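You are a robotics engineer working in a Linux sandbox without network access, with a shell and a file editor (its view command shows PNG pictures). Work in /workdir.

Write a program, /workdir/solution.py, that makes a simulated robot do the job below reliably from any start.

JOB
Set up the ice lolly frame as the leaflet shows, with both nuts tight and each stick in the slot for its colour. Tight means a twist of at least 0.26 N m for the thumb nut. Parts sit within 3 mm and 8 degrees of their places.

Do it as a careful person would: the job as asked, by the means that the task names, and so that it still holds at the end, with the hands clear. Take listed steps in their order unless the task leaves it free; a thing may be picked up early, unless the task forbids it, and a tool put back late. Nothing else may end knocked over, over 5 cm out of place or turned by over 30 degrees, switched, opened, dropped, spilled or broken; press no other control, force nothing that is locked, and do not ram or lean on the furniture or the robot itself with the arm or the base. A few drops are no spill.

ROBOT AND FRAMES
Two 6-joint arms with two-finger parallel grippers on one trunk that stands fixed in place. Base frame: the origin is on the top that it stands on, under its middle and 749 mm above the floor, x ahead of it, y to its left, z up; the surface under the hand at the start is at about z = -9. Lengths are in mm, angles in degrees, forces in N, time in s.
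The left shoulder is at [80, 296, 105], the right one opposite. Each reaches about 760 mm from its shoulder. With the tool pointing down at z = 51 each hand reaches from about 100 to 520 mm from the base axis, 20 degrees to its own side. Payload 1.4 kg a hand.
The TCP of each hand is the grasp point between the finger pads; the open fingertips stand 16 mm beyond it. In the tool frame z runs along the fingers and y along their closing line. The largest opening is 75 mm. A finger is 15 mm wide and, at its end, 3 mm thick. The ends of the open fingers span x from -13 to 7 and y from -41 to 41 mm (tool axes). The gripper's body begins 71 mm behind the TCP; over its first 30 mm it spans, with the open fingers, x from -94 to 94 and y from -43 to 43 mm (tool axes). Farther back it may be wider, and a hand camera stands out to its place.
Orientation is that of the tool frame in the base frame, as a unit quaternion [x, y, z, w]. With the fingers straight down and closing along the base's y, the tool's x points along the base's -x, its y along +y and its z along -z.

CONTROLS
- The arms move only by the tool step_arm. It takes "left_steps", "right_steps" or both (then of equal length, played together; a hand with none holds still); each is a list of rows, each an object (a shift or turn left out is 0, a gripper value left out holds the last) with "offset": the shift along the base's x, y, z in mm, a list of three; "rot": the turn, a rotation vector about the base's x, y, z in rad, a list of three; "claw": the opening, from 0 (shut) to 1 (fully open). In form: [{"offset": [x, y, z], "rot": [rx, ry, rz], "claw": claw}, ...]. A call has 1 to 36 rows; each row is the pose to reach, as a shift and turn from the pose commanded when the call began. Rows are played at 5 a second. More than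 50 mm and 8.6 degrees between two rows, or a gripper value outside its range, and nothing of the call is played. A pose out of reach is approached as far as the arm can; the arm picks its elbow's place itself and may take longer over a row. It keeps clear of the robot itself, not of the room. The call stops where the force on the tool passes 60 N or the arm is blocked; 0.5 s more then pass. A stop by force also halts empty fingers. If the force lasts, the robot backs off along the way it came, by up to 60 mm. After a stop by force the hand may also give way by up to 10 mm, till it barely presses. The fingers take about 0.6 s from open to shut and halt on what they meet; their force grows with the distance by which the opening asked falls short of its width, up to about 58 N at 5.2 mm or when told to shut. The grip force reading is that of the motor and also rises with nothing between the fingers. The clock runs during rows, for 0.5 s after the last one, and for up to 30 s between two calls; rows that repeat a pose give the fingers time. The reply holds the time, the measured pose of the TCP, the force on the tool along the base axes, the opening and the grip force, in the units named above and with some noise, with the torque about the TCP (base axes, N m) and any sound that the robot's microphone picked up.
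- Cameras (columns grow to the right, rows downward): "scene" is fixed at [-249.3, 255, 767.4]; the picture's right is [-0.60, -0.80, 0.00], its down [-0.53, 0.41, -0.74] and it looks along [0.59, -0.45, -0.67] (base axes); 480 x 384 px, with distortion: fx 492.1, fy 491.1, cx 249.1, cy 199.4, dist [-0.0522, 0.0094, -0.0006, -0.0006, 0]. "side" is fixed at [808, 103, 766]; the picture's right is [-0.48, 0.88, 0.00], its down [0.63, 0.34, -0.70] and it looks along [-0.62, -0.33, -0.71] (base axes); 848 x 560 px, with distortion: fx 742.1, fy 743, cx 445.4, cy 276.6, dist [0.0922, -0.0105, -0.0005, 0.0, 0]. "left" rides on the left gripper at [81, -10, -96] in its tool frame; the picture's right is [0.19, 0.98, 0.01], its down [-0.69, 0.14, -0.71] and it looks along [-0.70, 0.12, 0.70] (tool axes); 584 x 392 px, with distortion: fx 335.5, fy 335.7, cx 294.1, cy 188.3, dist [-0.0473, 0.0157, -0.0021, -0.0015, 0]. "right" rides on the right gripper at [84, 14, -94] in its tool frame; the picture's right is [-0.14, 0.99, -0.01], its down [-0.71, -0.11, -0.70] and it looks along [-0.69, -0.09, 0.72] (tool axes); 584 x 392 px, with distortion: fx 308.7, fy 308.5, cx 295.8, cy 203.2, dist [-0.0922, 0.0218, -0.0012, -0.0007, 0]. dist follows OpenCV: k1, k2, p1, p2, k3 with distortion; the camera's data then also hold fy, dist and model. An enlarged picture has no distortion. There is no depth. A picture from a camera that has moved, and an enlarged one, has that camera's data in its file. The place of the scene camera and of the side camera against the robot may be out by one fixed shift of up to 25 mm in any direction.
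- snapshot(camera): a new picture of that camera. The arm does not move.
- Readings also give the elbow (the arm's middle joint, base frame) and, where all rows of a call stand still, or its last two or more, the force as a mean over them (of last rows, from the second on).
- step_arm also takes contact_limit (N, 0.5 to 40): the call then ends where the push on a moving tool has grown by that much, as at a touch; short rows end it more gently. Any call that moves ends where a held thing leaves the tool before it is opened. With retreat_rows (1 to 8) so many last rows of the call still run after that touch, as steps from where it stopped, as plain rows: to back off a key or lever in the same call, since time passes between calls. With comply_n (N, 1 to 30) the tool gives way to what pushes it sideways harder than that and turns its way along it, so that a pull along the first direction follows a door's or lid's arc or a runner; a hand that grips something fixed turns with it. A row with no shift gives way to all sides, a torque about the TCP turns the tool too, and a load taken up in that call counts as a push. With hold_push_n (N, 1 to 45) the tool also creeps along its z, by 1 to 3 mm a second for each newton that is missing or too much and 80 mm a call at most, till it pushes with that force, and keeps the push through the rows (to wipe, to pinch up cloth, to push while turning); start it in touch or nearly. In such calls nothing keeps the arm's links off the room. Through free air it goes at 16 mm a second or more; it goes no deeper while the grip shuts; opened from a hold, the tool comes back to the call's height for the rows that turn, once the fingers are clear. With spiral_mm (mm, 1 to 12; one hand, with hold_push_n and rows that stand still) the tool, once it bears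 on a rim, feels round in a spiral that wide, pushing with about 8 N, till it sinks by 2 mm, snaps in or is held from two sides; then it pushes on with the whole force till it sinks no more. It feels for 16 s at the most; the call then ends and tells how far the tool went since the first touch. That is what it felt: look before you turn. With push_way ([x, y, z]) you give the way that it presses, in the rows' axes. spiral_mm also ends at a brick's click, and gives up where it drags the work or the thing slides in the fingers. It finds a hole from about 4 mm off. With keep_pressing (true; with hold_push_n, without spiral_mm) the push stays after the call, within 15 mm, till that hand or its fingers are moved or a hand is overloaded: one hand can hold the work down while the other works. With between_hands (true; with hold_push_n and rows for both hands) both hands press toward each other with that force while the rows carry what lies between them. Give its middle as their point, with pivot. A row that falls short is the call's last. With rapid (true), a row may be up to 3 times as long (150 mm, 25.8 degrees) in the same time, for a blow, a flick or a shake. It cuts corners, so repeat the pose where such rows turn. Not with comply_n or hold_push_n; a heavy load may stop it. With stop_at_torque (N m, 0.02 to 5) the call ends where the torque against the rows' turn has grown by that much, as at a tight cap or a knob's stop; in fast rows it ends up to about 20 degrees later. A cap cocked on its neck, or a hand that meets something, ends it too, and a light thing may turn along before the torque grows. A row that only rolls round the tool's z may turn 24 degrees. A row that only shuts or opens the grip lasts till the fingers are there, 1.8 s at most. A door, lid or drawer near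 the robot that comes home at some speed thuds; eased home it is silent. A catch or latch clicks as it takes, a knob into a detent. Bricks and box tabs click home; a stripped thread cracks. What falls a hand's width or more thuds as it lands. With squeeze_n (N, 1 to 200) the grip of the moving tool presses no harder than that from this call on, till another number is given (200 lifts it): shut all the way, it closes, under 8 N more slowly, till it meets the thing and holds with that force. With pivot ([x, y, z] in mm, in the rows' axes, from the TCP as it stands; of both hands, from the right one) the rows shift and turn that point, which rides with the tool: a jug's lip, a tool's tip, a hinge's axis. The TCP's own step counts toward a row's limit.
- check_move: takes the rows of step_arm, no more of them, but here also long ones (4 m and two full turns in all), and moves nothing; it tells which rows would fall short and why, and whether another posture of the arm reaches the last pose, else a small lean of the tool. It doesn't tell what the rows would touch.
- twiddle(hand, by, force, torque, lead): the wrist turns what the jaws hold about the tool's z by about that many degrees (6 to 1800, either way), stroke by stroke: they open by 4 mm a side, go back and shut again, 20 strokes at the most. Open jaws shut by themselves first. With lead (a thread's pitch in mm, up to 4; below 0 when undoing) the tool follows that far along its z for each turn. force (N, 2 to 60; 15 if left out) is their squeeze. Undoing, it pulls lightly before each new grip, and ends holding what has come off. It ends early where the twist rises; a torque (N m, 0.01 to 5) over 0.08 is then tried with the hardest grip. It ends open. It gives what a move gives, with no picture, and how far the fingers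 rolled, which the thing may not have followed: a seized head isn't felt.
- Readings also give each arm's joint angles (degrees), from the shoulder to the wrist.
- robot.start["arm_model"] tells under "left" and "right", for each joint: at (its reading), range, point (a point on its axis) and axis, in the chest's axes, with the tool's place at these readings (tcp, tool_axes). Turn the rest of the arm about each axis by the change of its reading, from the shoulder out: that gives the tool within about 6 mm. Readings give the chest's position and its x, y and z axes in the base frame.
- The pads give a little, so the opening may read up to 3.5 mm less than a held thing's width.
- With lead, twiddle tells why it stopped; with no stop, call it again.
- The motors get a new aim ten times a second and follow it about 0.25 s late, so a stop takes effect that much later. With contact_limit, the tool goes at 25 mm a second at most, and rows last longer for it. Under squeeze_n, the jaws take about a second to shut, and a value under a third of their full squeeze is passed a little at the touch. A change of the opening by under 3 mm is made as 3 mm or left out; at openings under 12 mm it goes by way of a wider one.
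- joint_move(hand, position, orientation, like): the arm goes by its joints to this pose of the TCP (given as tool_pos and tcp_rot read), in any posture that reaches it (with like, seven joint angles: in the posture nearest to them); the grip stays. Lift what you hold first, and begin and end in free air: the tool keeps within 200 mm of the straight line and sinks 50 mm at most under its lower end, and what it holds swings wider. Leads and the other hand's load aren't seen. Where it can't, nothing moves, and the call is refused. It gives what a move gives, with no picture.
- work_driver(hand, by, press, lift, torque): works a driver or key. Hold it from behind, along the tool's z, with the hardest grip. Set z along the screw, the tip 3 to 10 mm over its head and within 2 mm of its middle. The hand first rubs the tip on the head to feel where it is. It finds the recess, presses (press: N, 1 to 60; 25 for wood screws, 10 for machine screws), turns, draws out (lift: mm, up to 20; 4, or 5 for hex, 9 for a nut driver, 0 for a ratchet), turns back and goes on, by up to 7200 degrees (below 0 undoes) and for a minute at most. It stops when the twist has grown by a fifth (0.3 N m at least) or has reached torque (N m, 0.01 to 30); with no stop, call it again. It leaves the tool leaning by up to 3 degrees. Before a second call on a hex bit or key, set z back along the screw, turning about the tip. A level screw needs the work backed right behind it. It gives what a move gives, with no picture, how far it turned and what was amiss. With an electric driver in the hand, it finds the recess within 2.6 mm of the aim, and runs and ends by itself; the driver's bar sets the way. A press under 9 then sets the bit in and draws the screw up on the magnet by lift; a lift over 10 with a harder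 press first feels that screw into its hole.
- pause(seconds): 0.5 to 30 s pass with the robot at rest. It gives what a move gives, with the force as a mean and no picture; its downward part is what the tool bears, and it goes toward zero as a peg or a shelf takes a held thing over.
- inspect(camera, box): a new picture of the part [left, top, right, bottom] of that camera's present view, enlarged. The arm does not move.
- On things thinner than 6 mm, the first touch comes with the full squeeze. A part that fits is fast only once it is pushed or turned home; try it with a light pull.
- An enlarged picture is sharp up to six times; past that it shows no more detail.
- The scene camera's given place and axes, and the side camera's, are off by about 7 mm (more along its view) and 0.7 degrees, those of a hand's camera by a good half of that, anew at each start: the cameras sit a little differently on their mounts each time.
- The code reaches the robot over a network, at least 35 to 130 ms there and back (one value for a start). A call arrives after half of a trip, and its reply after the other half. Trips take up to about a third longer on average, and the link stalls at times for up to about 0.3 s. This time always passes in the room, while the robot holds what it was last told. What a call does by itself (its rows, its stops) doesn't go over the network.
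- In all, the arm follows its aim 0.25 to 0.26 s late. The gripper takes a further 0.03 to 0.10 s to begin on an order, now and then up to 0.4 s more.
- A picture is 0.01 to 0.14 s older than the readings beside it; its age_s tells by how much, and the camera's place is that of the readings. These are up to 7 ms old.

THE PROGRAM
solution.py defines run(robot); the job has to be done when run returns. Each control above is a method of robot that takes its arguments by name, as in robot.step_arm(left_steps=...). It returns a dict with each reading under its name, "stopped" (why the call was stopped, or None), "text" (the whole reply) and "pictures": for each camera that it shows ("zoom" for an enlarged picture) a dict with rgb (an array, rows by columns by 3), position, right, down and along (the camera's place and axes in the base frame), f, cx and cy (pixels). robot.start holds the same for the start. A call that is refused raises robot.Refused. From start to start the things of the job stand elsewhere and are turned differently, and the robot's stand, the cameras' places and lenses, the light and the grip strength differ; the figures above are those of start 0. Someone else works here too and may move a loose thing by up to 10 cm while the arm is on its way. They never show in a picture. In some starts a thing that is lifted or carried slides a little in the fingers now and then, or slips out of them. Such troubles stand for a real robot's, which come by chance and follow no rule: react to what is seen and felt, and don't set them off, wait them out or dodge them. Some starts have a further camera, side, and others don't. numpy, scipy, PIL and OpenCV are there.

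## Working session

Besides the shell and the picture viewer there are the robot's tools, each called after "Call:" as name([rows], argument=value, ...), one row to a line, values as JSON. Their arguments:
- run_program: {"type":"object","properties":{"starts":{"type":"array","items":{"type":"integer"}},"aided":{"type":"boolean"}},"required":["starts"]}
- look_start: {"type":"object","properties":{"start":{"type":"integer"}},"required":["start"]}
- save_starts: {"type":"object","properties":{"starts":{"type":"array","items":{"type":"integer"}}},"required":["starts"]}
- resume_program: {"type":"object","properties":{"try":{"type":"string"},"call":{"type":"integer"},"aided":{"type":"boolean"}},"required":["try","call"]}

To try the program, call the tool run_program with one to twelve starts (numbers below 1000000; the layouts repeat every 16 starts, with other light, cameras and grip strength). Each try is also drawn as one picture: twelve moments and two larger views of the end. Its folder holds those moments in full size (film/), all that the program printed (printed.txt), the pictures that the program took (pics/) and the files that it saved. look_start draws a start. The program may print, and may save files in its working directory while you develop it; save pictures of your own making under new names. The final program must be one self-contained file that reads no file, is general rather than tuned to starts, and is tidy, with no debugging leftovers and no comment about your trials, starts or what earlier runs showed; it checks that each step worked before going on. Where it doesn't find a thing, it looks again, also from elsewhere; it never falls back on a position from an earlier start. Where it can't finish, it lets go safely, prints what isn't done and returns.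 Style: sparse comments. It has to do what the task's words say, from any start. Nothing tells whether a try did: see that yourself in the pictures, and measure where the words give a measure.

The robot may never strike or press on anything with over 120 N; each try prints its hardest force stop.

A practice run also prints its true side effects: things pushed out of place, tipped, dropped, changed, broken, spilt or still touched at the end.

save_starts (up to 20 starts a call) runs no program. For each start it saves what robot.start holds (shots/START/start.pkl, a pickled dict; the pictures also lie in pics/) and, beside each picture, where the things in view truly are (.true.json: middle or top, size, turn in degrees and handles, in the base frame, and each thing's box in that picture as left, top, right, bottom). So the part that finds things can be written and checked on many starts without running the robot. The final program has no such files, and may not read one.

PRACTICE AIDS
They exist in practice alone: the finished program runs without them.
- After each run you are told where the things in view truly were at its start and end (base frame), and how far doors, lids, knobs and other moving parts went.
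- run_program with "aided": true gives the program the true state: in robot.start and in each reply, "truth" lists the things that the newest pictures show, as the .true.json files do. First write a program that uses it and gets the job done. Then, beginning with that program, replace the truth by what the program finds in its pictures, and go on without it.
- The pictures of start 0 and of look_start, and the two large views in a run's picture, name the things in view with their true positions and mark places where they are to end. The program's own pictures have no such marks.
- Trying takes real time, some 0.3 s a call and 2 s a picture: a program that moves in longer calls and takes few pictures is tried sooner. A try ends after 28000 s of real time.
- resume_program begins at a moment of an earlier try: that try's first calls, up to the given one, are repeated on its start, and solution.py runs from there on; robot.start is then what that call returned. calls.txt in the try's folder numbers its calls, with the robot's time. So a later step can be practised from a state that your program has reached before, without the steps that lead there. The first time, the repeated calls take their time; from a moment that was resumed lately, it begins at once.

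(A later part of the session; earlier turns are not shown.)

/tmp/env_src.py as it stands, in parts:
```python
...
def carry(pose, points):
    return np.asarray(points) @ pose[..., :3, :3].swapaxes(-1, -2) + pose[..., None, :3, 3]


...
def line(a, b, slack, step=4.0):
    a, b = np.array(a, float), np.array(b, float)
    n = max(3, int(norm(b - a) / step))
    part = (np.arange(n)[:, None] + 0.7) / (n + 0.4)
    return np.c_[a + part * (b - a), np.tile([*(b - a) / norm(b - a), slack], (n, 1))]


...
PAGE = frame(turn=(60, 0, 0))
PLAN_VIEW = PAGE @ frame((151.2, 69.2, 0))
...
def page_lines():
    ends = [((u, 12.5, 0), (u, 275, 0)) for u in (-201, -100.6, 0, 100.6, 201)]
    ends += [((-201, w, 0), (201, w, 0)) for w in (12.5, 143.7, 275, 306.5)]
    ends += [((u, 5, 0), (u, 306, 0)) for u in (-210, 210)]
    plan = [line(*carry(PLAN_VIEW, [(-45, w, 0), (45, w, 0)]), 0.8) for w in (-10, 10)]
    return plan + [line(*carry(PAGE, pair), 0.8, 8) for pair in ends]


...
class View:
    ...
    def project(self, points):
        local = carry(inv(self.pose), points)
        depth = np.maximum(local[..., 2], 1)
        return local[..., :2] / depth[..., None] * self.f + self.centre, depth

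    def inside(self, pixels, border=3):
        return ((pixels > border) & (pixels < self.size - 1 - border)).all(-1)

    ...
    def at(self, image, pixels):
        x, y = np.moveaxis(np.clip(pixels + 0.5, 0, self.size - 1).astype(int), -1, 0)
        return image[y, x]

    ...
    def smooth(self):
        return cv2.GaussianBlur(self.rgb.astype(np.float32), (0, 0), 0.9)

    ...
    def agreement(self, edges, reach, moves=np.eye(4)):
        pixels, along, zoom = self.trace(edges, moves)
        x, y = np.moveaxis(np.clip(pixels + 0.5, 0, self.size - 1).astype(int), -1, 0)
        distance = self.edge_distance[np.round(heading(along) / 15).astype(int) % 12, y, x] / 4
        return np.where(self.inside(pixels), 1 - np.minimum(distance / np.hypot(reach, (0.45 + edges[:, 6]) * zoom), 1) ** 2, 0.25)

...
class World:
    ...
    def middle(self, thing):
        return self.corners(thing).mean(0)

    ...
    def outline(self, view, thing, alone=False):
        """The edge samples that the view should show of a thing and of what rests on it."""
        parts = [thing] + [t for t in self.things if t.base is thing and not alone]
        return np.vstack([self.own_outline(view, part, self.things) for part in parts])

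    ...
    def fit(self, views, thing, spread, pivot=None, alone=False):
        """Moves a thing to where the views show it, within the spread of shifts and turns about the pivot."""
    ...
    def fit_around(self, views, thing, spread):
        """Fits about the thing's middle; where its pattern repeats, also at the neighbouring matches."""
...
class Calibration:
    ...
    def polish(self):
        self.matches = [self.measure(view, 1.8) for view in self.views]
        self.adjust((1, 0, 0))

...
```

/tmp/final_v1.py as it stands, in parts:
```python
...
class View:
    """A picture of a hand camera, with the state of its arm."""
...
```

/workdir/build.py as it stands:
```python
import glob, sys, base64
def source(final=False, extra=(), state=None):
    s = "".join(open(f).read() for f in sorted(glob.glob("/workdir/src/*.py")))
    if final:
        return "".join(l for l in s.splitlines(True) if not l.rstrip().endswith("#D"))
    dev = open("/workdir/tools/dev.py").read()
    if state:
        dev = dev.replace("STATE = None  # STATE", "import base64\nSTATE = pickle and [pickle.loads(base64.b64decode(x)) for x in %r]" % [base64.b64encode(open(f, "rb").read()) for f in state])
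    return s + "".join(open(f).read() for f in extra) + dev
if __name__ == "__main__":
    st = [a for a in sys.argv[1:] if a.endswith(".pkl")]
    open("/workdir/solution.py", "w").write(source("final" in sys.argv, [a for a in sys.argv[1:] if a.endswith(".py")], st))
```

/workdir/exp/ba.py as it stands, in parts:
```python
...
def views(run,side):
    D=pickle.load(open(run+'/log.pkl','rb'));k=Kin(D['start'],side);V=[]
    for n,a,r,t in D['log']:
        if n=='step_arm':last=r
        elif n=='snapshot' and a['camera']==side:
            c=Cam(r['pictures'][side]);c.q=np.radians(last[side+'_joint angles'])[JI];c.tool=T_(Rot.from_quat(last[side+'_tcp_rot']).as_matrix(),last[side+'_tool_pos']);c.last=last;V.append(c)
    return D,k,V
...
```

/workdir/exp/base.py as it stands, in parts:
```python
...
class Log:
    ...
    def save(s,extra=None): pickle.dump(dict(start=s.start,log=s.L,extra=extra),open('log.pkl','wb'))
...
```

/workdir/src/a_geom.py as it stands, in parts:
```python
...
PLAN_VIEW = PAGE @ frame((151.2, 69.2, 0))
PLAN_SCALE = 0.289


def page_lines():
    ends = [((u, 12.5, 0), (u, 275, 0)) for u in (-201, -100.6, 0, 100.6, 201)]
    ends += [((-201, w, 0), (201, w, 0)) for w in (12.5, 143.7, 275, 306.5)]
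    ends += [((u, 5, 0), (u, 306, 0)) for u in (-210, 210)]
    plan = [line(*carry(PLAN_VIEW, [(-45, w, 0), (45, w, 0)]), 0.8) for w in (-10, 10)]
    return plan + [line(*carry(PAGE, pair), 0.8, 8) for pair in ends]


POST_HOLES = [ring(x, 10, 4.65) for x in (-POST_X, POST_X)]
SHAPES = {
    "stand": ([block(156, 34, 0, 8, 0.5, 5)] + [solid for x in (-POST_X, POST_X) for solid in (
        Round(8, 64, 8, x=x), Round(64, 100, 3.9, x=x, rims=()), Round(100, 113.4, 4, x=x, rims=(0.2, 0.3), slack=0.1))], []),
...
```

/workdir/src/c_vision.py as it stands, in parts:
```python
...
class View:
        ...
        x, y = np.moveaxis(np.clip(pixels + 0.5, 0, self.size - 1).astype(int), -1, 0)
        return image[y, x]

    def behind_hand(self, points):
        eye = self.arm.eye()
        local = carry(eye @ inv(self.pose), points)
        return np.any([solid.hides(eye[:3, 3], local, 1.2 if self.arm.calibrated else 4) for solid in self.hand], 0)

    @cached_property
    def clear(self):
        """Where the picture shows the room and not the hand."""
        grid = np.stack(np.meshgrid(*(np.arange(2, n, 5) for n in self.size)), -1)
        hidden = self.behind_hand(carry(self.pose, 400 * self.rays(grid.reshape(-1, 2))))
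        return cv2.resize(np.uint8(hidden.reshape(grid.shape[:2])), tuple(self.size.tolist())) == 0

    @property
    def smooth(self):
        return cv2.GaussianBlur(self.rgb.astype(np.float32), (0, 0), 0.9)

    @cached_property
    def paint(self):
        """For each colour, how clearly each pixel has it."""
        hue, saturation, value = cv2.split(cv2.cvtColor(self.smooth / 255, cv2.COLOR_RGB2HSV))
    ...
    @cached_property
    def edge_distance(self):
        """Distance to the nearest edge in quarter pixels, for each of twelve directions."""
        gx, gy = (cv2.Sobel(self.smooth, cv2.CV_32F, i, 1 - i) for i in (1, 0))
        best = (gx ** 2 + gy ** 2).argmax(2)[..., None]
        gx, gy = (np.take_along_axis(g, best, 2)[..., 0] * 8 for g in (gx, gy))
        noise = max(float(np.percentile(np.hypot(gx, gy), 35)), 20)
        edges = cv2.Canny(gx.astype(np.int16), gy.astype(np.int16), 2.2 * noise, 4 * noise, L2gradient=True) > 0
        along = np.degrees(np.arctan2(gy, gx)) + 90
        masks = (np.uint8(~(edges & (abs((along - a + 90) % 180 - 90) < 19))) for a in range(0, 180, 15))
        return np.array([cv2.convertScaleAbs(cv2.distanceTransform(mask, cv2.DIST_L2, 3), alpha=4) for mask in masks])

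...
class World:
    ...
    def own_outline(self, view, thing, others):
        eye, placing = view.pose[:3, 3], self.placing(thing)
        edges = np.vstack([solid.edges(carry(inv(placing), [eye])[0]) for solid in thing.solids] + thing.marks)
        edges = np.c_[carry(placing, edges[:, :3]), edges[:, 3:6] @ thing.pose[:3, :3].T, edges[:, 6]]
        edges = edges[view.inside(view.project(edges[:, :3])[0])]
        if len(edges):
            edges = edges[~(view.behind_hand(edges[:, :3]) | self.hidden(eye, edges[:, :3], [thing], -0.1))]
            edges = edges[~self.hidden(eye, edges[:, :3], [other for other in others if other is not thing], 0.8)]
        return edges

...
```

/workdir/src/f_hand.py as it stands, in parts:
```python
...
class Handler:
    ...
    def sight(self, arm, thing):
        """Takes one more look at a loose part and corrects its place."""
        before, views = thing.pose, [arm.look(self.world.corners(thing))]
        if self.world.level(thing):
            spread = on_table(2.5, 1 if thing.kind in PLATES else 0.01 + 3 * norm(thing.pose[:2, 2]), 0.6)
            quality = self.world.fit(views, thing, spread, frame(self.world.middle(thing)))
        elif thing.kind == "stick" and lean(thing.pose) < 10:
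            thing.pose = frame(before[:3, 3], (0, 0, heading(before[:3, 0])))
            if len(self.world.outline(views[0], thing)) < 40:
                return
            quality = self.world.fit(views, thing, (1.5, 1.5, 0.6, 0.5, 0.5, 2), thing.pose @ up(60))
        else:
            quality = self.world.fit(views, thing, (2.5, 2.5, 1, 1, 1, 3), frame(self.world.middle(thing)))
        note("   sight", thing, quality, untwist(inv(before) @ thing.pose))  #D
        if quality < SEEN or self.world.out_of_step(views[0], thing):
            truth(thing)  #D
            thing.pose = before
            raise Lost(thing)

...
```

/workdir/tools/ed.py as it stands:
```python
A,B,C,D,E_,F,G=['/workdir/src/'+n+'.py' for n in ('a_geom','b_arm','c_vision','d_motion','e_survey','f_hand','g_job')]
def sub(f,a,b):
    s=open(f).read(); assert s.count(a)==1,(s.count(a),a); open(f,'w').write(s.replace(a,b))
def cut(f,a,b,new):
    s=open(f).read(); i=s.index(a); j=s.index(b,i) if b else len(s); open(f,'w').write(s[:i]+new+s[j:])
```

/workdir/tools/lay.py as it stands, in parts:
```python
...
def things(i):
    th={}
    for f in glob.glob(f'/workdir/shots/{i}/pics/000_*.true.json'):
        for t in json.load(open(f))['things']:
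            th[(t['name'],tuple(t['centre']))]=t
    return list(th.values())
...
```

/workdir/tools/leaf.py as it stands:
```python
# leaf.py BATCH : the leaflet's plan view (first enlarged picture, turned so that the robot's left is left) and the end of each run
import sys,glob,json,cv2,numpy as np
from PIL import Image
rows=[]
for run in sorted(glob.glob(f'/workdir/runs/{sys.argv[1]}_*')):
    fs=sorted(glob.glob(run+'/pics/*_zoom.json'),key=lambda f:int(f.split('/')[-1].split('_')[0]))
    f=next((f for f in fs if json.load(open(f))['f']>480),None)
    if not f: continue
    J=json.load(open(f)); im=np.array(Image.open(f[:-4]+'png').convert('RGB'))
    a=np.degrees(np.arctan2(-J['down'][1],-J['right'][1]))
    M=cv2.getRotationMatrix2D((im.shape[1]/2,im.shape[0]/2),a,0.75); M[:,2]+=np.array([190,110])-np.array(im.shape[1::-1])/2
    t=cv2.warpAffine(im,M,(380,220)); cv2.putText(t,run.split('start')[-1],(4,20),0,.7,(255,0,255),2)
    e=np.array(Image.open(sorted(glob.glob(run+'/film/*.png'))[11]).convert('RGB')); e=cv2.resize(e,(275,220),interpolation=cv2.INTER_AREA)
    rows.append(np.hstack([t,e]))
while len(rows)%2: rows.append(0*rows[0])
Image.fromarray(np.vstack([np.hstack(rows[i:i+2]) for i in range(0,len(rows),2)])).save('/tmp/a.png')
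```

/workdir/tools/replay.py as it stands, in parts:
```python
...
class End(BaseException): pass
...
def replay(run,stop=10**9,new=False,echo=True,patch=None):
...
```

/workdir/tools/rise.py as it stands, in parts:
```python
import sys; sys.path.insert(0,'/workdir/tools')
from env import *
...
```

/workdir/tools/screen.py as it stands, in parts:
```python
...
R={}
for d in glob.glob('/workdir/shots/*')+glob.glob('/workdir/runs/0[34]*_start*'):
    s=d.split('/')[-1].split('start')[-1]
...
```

View /tmp/a.png

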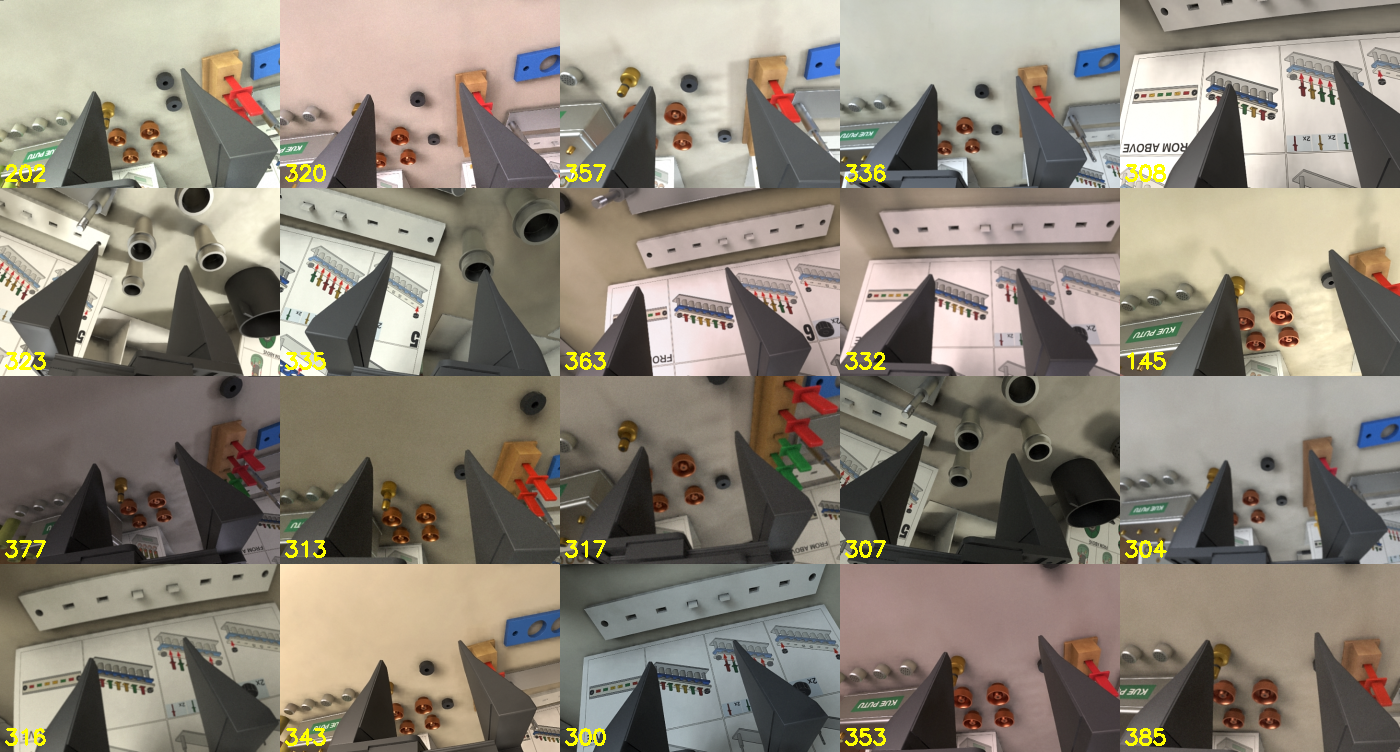

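```bash
cd /workdir && export OMP_NUM_THREADS=1 && python3 - <<'E'
import sys; sys.path.append('tools')
from ed import *
sub(C,'''    @cached_property
    def paint(self):''','''    @cached_property
    def glare(self):
        """Where the picture is burnt out all around."""
        return cv2.erode(self.smooth.min(2), np.ones((5, 5))) > 240

    @cached_property
    def paint(self):''')
sub(C,'''        edges = edges[view.inside(view.project(edges[:, :3])[0])]
''','''        pixels = view.project(edges[:, :3])[0]
        edges = edges[view.inside(pixels) & ~(view.at(view.glare, pixels) & (edges[:, 6] == RULED))]
''')
sub(A,'''PLAN_SCALE = 0.289
''','''PLAN_SCALE = 0.289
# The slack of the page's ruled lines, which are too faint to show in glare.
RULED = 0.82
''')
cut(A,'def page_lines','POST_HOLES =','''def page_lines():
    ruled = [((u, 12.5, 0), (u, 275, 0)) for u in (-201, -100.6, 0, 100.6, 201)]
    ruled += [((-201, w, 0), (201, w, 0)) for w in (12.5, 143.7, 275)]
    border = [((-201, 306.5, 0), (201, 306.5, 0))] + [((u, 5, 0), (u, 306, 0)) for u in (-210, 210)]
    plan = [((-45, w, 0), (45, w, 0)) for w in (-10, 10)]
    return [line(*carry(pose, ends), slack, step)
            for pose, lines, slack, step in ((PLAN_VIEW, plan, 0.8, 4), (PAGE, ruled, RULED, 8), (PAGE, border, 0.8, 8))
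            for ends in lines]


''')
E
cat > /tmp/glare.py <<'E'
import sys; sys.path.append('/workdir/tools')
from replay import *
def test(run,gains):
    def patch(G):
        def fl(self,cal,kind,guess): raise End('here')
        G['Survey'].find_large=fl
    G=replay('/workdir/runs/'+run,new=True,echo=False,patch=patch); L=G['frames']['fl']; cal,guess,w=L['cal'],L['guess'],L['self'].world
    raw=[v.rgb for v in cal.views]; rng=np.random.default_rng(0)
    for g in gains:
        for v,r in zip(cal.views,raw):
            v.rgb=np.uint8(np.clip(np.clip(r*g,0,255)+(g>1)*rng.normal(0,1.5,r.shape),0,255))
            for k in ('glare','edge_distance','paint'): v.__dict__.pop(k,None)
        t=G['Thing']('leaflet',guess); views=sorted(cal.views,key=lambda v:-len(w.outline(v,t)))[:5]
        q0=w.fit(views[:3],t,G['on_table'](30,7)); P=t.pose; out=[]
        for s in (0,-1,1,-2,2):
            t.pose=P@G['frame']((100.6*s,0,0)); q=w.fit(views,t,G['on_table']((8,4),1.5),G['frame'](w.middle(t),(0,0,G['heading'](t.pose[:3,0])))); out.append((q,t.pose))
        print(run,g,'%.2f'%q0,np.array([o[0] for o in out]),G['untwist'](max(out,key=lambda o:o[0])[1])[[0,1,5]])
test('045_start202',(1.,1.15,1.3))
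for s in (145,146,147,148,149,138): test('043_start%d'%s,(1.,1.3,1.6,2.))
E
python3 /tmp/glare.py 2>&1 | grep -v here
```

```text
045_start202 1.0 0.75 [0.65 0.43 0.26 0.41 0.21] [ 472.86 -198.93  -85.1 ]
045_start202 1.15 0.73 [0.55 0.29 0.2  0.29 0.17] [ 471.39 -196.99  -84.53]
045_start202 1.3 0.69 [0.5  0.26 0.16 0.28 0.17] [ 471.53 -196.7   -84.64]
043_start145 1.0 0.79 [0.83 0.68 0.69 0.59 0.62] [ 475.71 -191.03  -88.23]
043_start145 1.3 0.77 [0.8  0.65 0.63 0.54 0.58] [ 475.83 -191.05  -88.19]
043_start145 1.6 0.55 [0.6  0.39 0.46 0.36 0.37] [ 473.   -193.86  -87.89]
043_start145 2.0 0.42 [0.39 0.31 0.29 0.31 0.22] [ 468.87 -208.11  -86.25]
043_start146 1.0 0.85 [0.84 0.6  0.68 0.49 0.64] [ 491.8  -159.18  -84.07]
043_start146 1.3 0.84 [0.84 0.6  0.69 0.49 0.64] [ 491.41 -156.88  -84.12]
043_start146 1.6 0.84 [0.84 0.6  0.68 0.49 0.63] [ 490.34 -160.3   -83.65]
043_start146 2.0 0.72 [0.71 0.44 0.57 0.35 0.46] [ 489.23 -159.6   -83.96]
043_start147 1.0 0.83 [0.83 0.62 0.56 0.53 0.5 ] [ 500.81   67.34 -105.39]
043_start147 1.3 0.82 [0.82 0.61 0.56 0.53 0.51] [ 500.82   67.35 -105.39]
043_start147 1.6 0.78 [0.78 0.55 0.49 0.42 0.44] [ 500.2    67.17 -105.23]
043_start147 2.0 0.47 [0.62 0.4  0.35 0.34 0.3 ] [ 490.53   65.81 -102.38]
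043_start148 1.0 0.71 [0.72 0.46 0.55 0.39 0.49] [ 411.35 -299.33 -102.89]
043_start148 1.3 0.66 [0.67 0.41 0.47 0.36 0.47] [ 409.96 -300.59 -102.82]
043_start148 1.6 0.63 [0.64 0.25 0.36 0.19 0.19] [ 409.37 -299.71 -103.06]
043_start148 2.0 0.40 [0.45 0.19 0.2  0.16 0.19] [ 413.33 -300.39 -102.52]
043_start149 1.0 0.87 [0.87 0.53 0.51 0.4  0.54] [ 460.13 -234.63  -90.88]
043_start149 1.3 0.86 [0.86 0.52 0.49 0.39 0.48] [ 460.04 -234.75  -90.88]
043_start149 1.6 0.73 [0.69 0.32 0.24 0.26 0.24] [ 455.2  -238.11  -89.32]
043_start149 2.0 0.46 [0.48 0.32 0.24 0.28 0.28] [ 448.51 -235.23  -86.77]
043_start138 1.0 0.86 [0.87 0.64 0.58 0.57 0.52] [ 468.93 -199.52  -85.27]
043_start138 1.3 0.85 [0.83 0.57 0.43 0.47 0.35] [ 467.26 -199.87  -84.87]
043_start138 1.6 0.77 [0.76 0.31 0.25 0.37 0.2 ] [ 466.62 -199.75  -84.79]
043_start138 2.0 0.64 [0.56 0.28 0.21 0.27 0.25] [ 465.86 -199.65  -84.88]
```

```bash
cd /workdir && export OMP_NUM_THREADS=1 && python3 - <<'E'
import sys; sys.path.append('tools')
from ed import *
sub(C,'''        """Where the picture is burnt out all around."""
        return cv2.erode(self.smooth.min(2), np.ones((5, 5))) > 240''','''        """Where white is burnt out."""
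        return cv2.dilate(self.smooth.min(2), np.ones((11, 11))) > 252''')
E
cat > /tmp/glare.py <<'E'
import sys,copy,cv2; sys.path.append('/workdir/tools')
from replay import *
ims=[]
def test(run,gains):
    def patch(G):
        def fl(self,cal,kind,guess): raise End('here')
        G['Survey'].find_large=fl
    for g in gains:
        G=replay('/workdir/runs/'+run,new=True,echo=False,patch=patch); L=G['frames']['fl']; cal,guess,w=L['cal'],L['guess'],L['self'].world
        raw=[v.rgb for v in cal.views]; rng=np.random.default_rng(0)
        for v,r in zip(cal.views,raw):
            v.rgb=np.uint8(np.clip(np.clip(r*g,0,255)+(g>1)*rng.normal(0,1.5,r.shape),0,255))
            for k in ('glare','edge_distance','paint'): v.__dict__.pop(k,None)
        t=G['Thing']('leaflet',guess); views=sorted(cal.views,key=lambda v:-len(w.outline(v,t)))[:5]
        q=[w.fit(views[:3],t,G['on_table'](30,7))]; w.things.append(t)
        for _ in range(3):
            q.append(w.fit_around(views,t,G['on_table']((8,4),1.5))); cal.polish()
        print(run,g,np.array(q),G['untwist'](t.pose)[[0,1,5]],G['untwist'](np.linalg.inv(w.things[0].pose)@t.pose)[[0,1,5]],round(w.scale,4))
        if '202' in run and g==1:
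            for v in views[:4]:
                e=w.outline(v,t); im=cv2.resize(v.rgb,None,fx=1.3,fy=1.3,interpolation=cv2.INTER_CUBIC)
                for u,a in zip((v.project(e[:,:3])[0]+.5)*1.3-.5,v.agreement(e,2)): cv2.circle(im,(int(u[0]*8),int(u[1]*8)),10,(0,200,0) if a>.5 else (255,0,0),-1,cv2.LINE_AA,3)
                ims.append(im)
test('045_start202',(1.,1.15,1.3))
Image.fromarray(np.vstack([np.hstack(ims[:2]),np.hstack(ims[2:])])).save('/tmp/a.png')
for s in (145,147,148,149,138): test('043_start%d'%s,(1.,1.6,2.))
E
python3 /tmp/glare.py 2>&1 | grep -v here
```

```text
045_start202 1.0 [0.85 0.68 0.9  0.95] [ 468.58 -199.55  -85.07] [ 25.67 242.73  -3.3 ] 1.0321
045_start202 1.15 [0.83 0.62 0.9  0.96] [ 468.18 -199.41  -85.06] [ 25.8  242.48  -3.35] 1.0318
045_start202 1.3 [0.77 0.57 0.82 0.91] [ 468.06 -199.36  -85.15] [ 25.95 242.36  -3.49] 1.0312
043_start145 1.0 [0.72 0.83 0.87 0.89] [ 477.24 -190.99  -87.87] [-39.11 276.41  11.99] 0.9656
043_start145 1.6 [0.58 0.57 0.62 0.69] [ 476.3  -192.1   -87.47] [-37.76 276.3   12.26] 0.9641
043_start145 2.0 [0.52 0.54 0.53 0.55] [ 475.79 -190.97  -87.9 ] [-38.92 275.61  11.85] 0.964
043_start147 1.0 [0.83 0.83 0.84 0.85] [ 502.62   66.36 -105.25] [ -9.78 286.28   4.65] 0.9468
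043_start147 1.6 [0.87 0.87 0.9  0.9 ] [ 499.06   65.74 -104.47] [ -7.86 283.59   5.4 ] 0.9451
043_start147 2.0 [0.98 0.88 0.9  0.9 ] [ 497.78   66.12 -104.51] [ -8.01 282.72   5.37] 0.9441
043_start148 1.0 [0.71 0.73 0.75 0.77] [ 413.79 -298.96 -102.77] [-34.88 240.68   8.38] 0.9629
043_start148 1.6 [0.75 0.74 0.78 0.79] [ 411.77 -300.15 -102.92] [-33.81 239.21   8.36] 0.96
043_start148 2.0 [0.34 0.37 0.35 0.46] [ 410.92 -300.25 -101.81] [-32.45 238.79   9.18] 0.9576
043_start149 1.0 [0.87 0.87 0.87 0.87] [ 460.11 -234.77  -90.94] [ 41.36 259.45  -8.6 ] 1.0097
043_start149 1.6 [0.88 0.89 0.95 0.95] [ 458.26 -235.86  -90.65] [ 42.51 257.43  -8.38] 1.0051
043_start149 2.0 [0.69 0.73 0.78 0.79] [ 457.15 -235.52  -90.76] [ 42.24 256.72  -8.65] 1.001
043_start138 1.0 [0.86 0.87 0.88 0.89] [ 469.41 -199.75  -85.19] [ 26.75 243.76  -3.35] 1.0346
043_start138 1.6 [0.94 0.89 0.94 0.94] [ 467.18 -199.9   -85.13] [ 26.   241.75  -3.18] 1.032
043_start138 2.0 [0.76 0.64 0.67 0.67] [ 466.74 -200.09  -85.11] [ 26.36 241.31  -3.2 ] 1.0308
```

View /tmp/a.png

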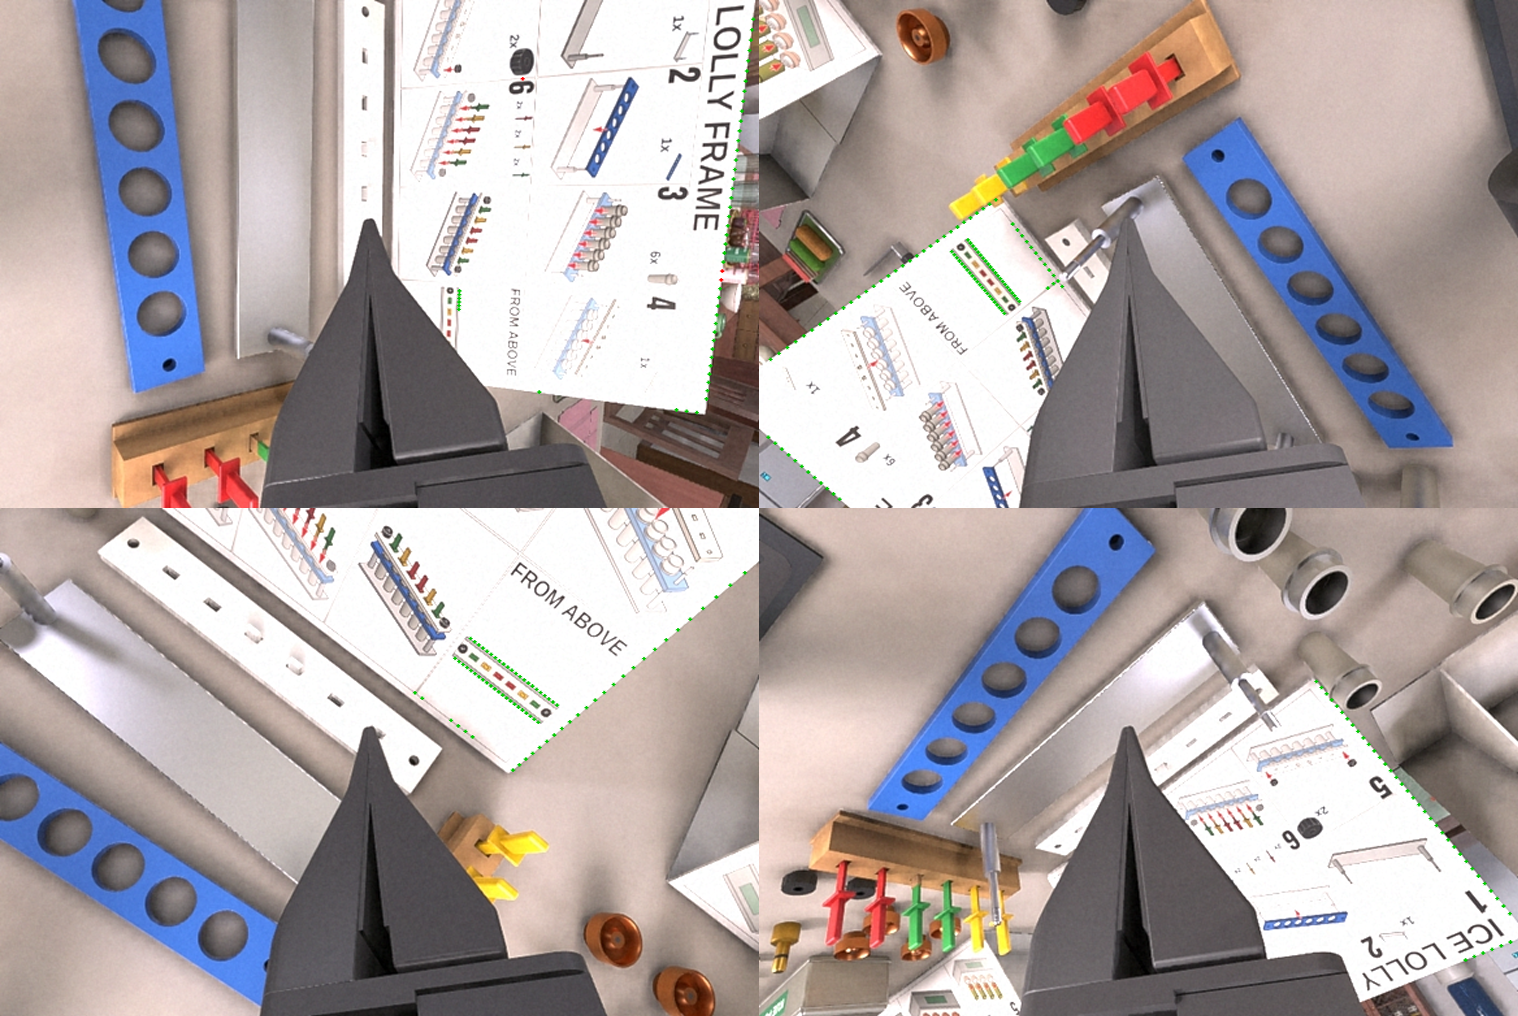

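```bash
cd /workdir && export OMP_NUM_THREADS=1 && python3 build.py
cp /tmp/final_v1.py exp/final_v1.txt
```

```text
(no output)
```

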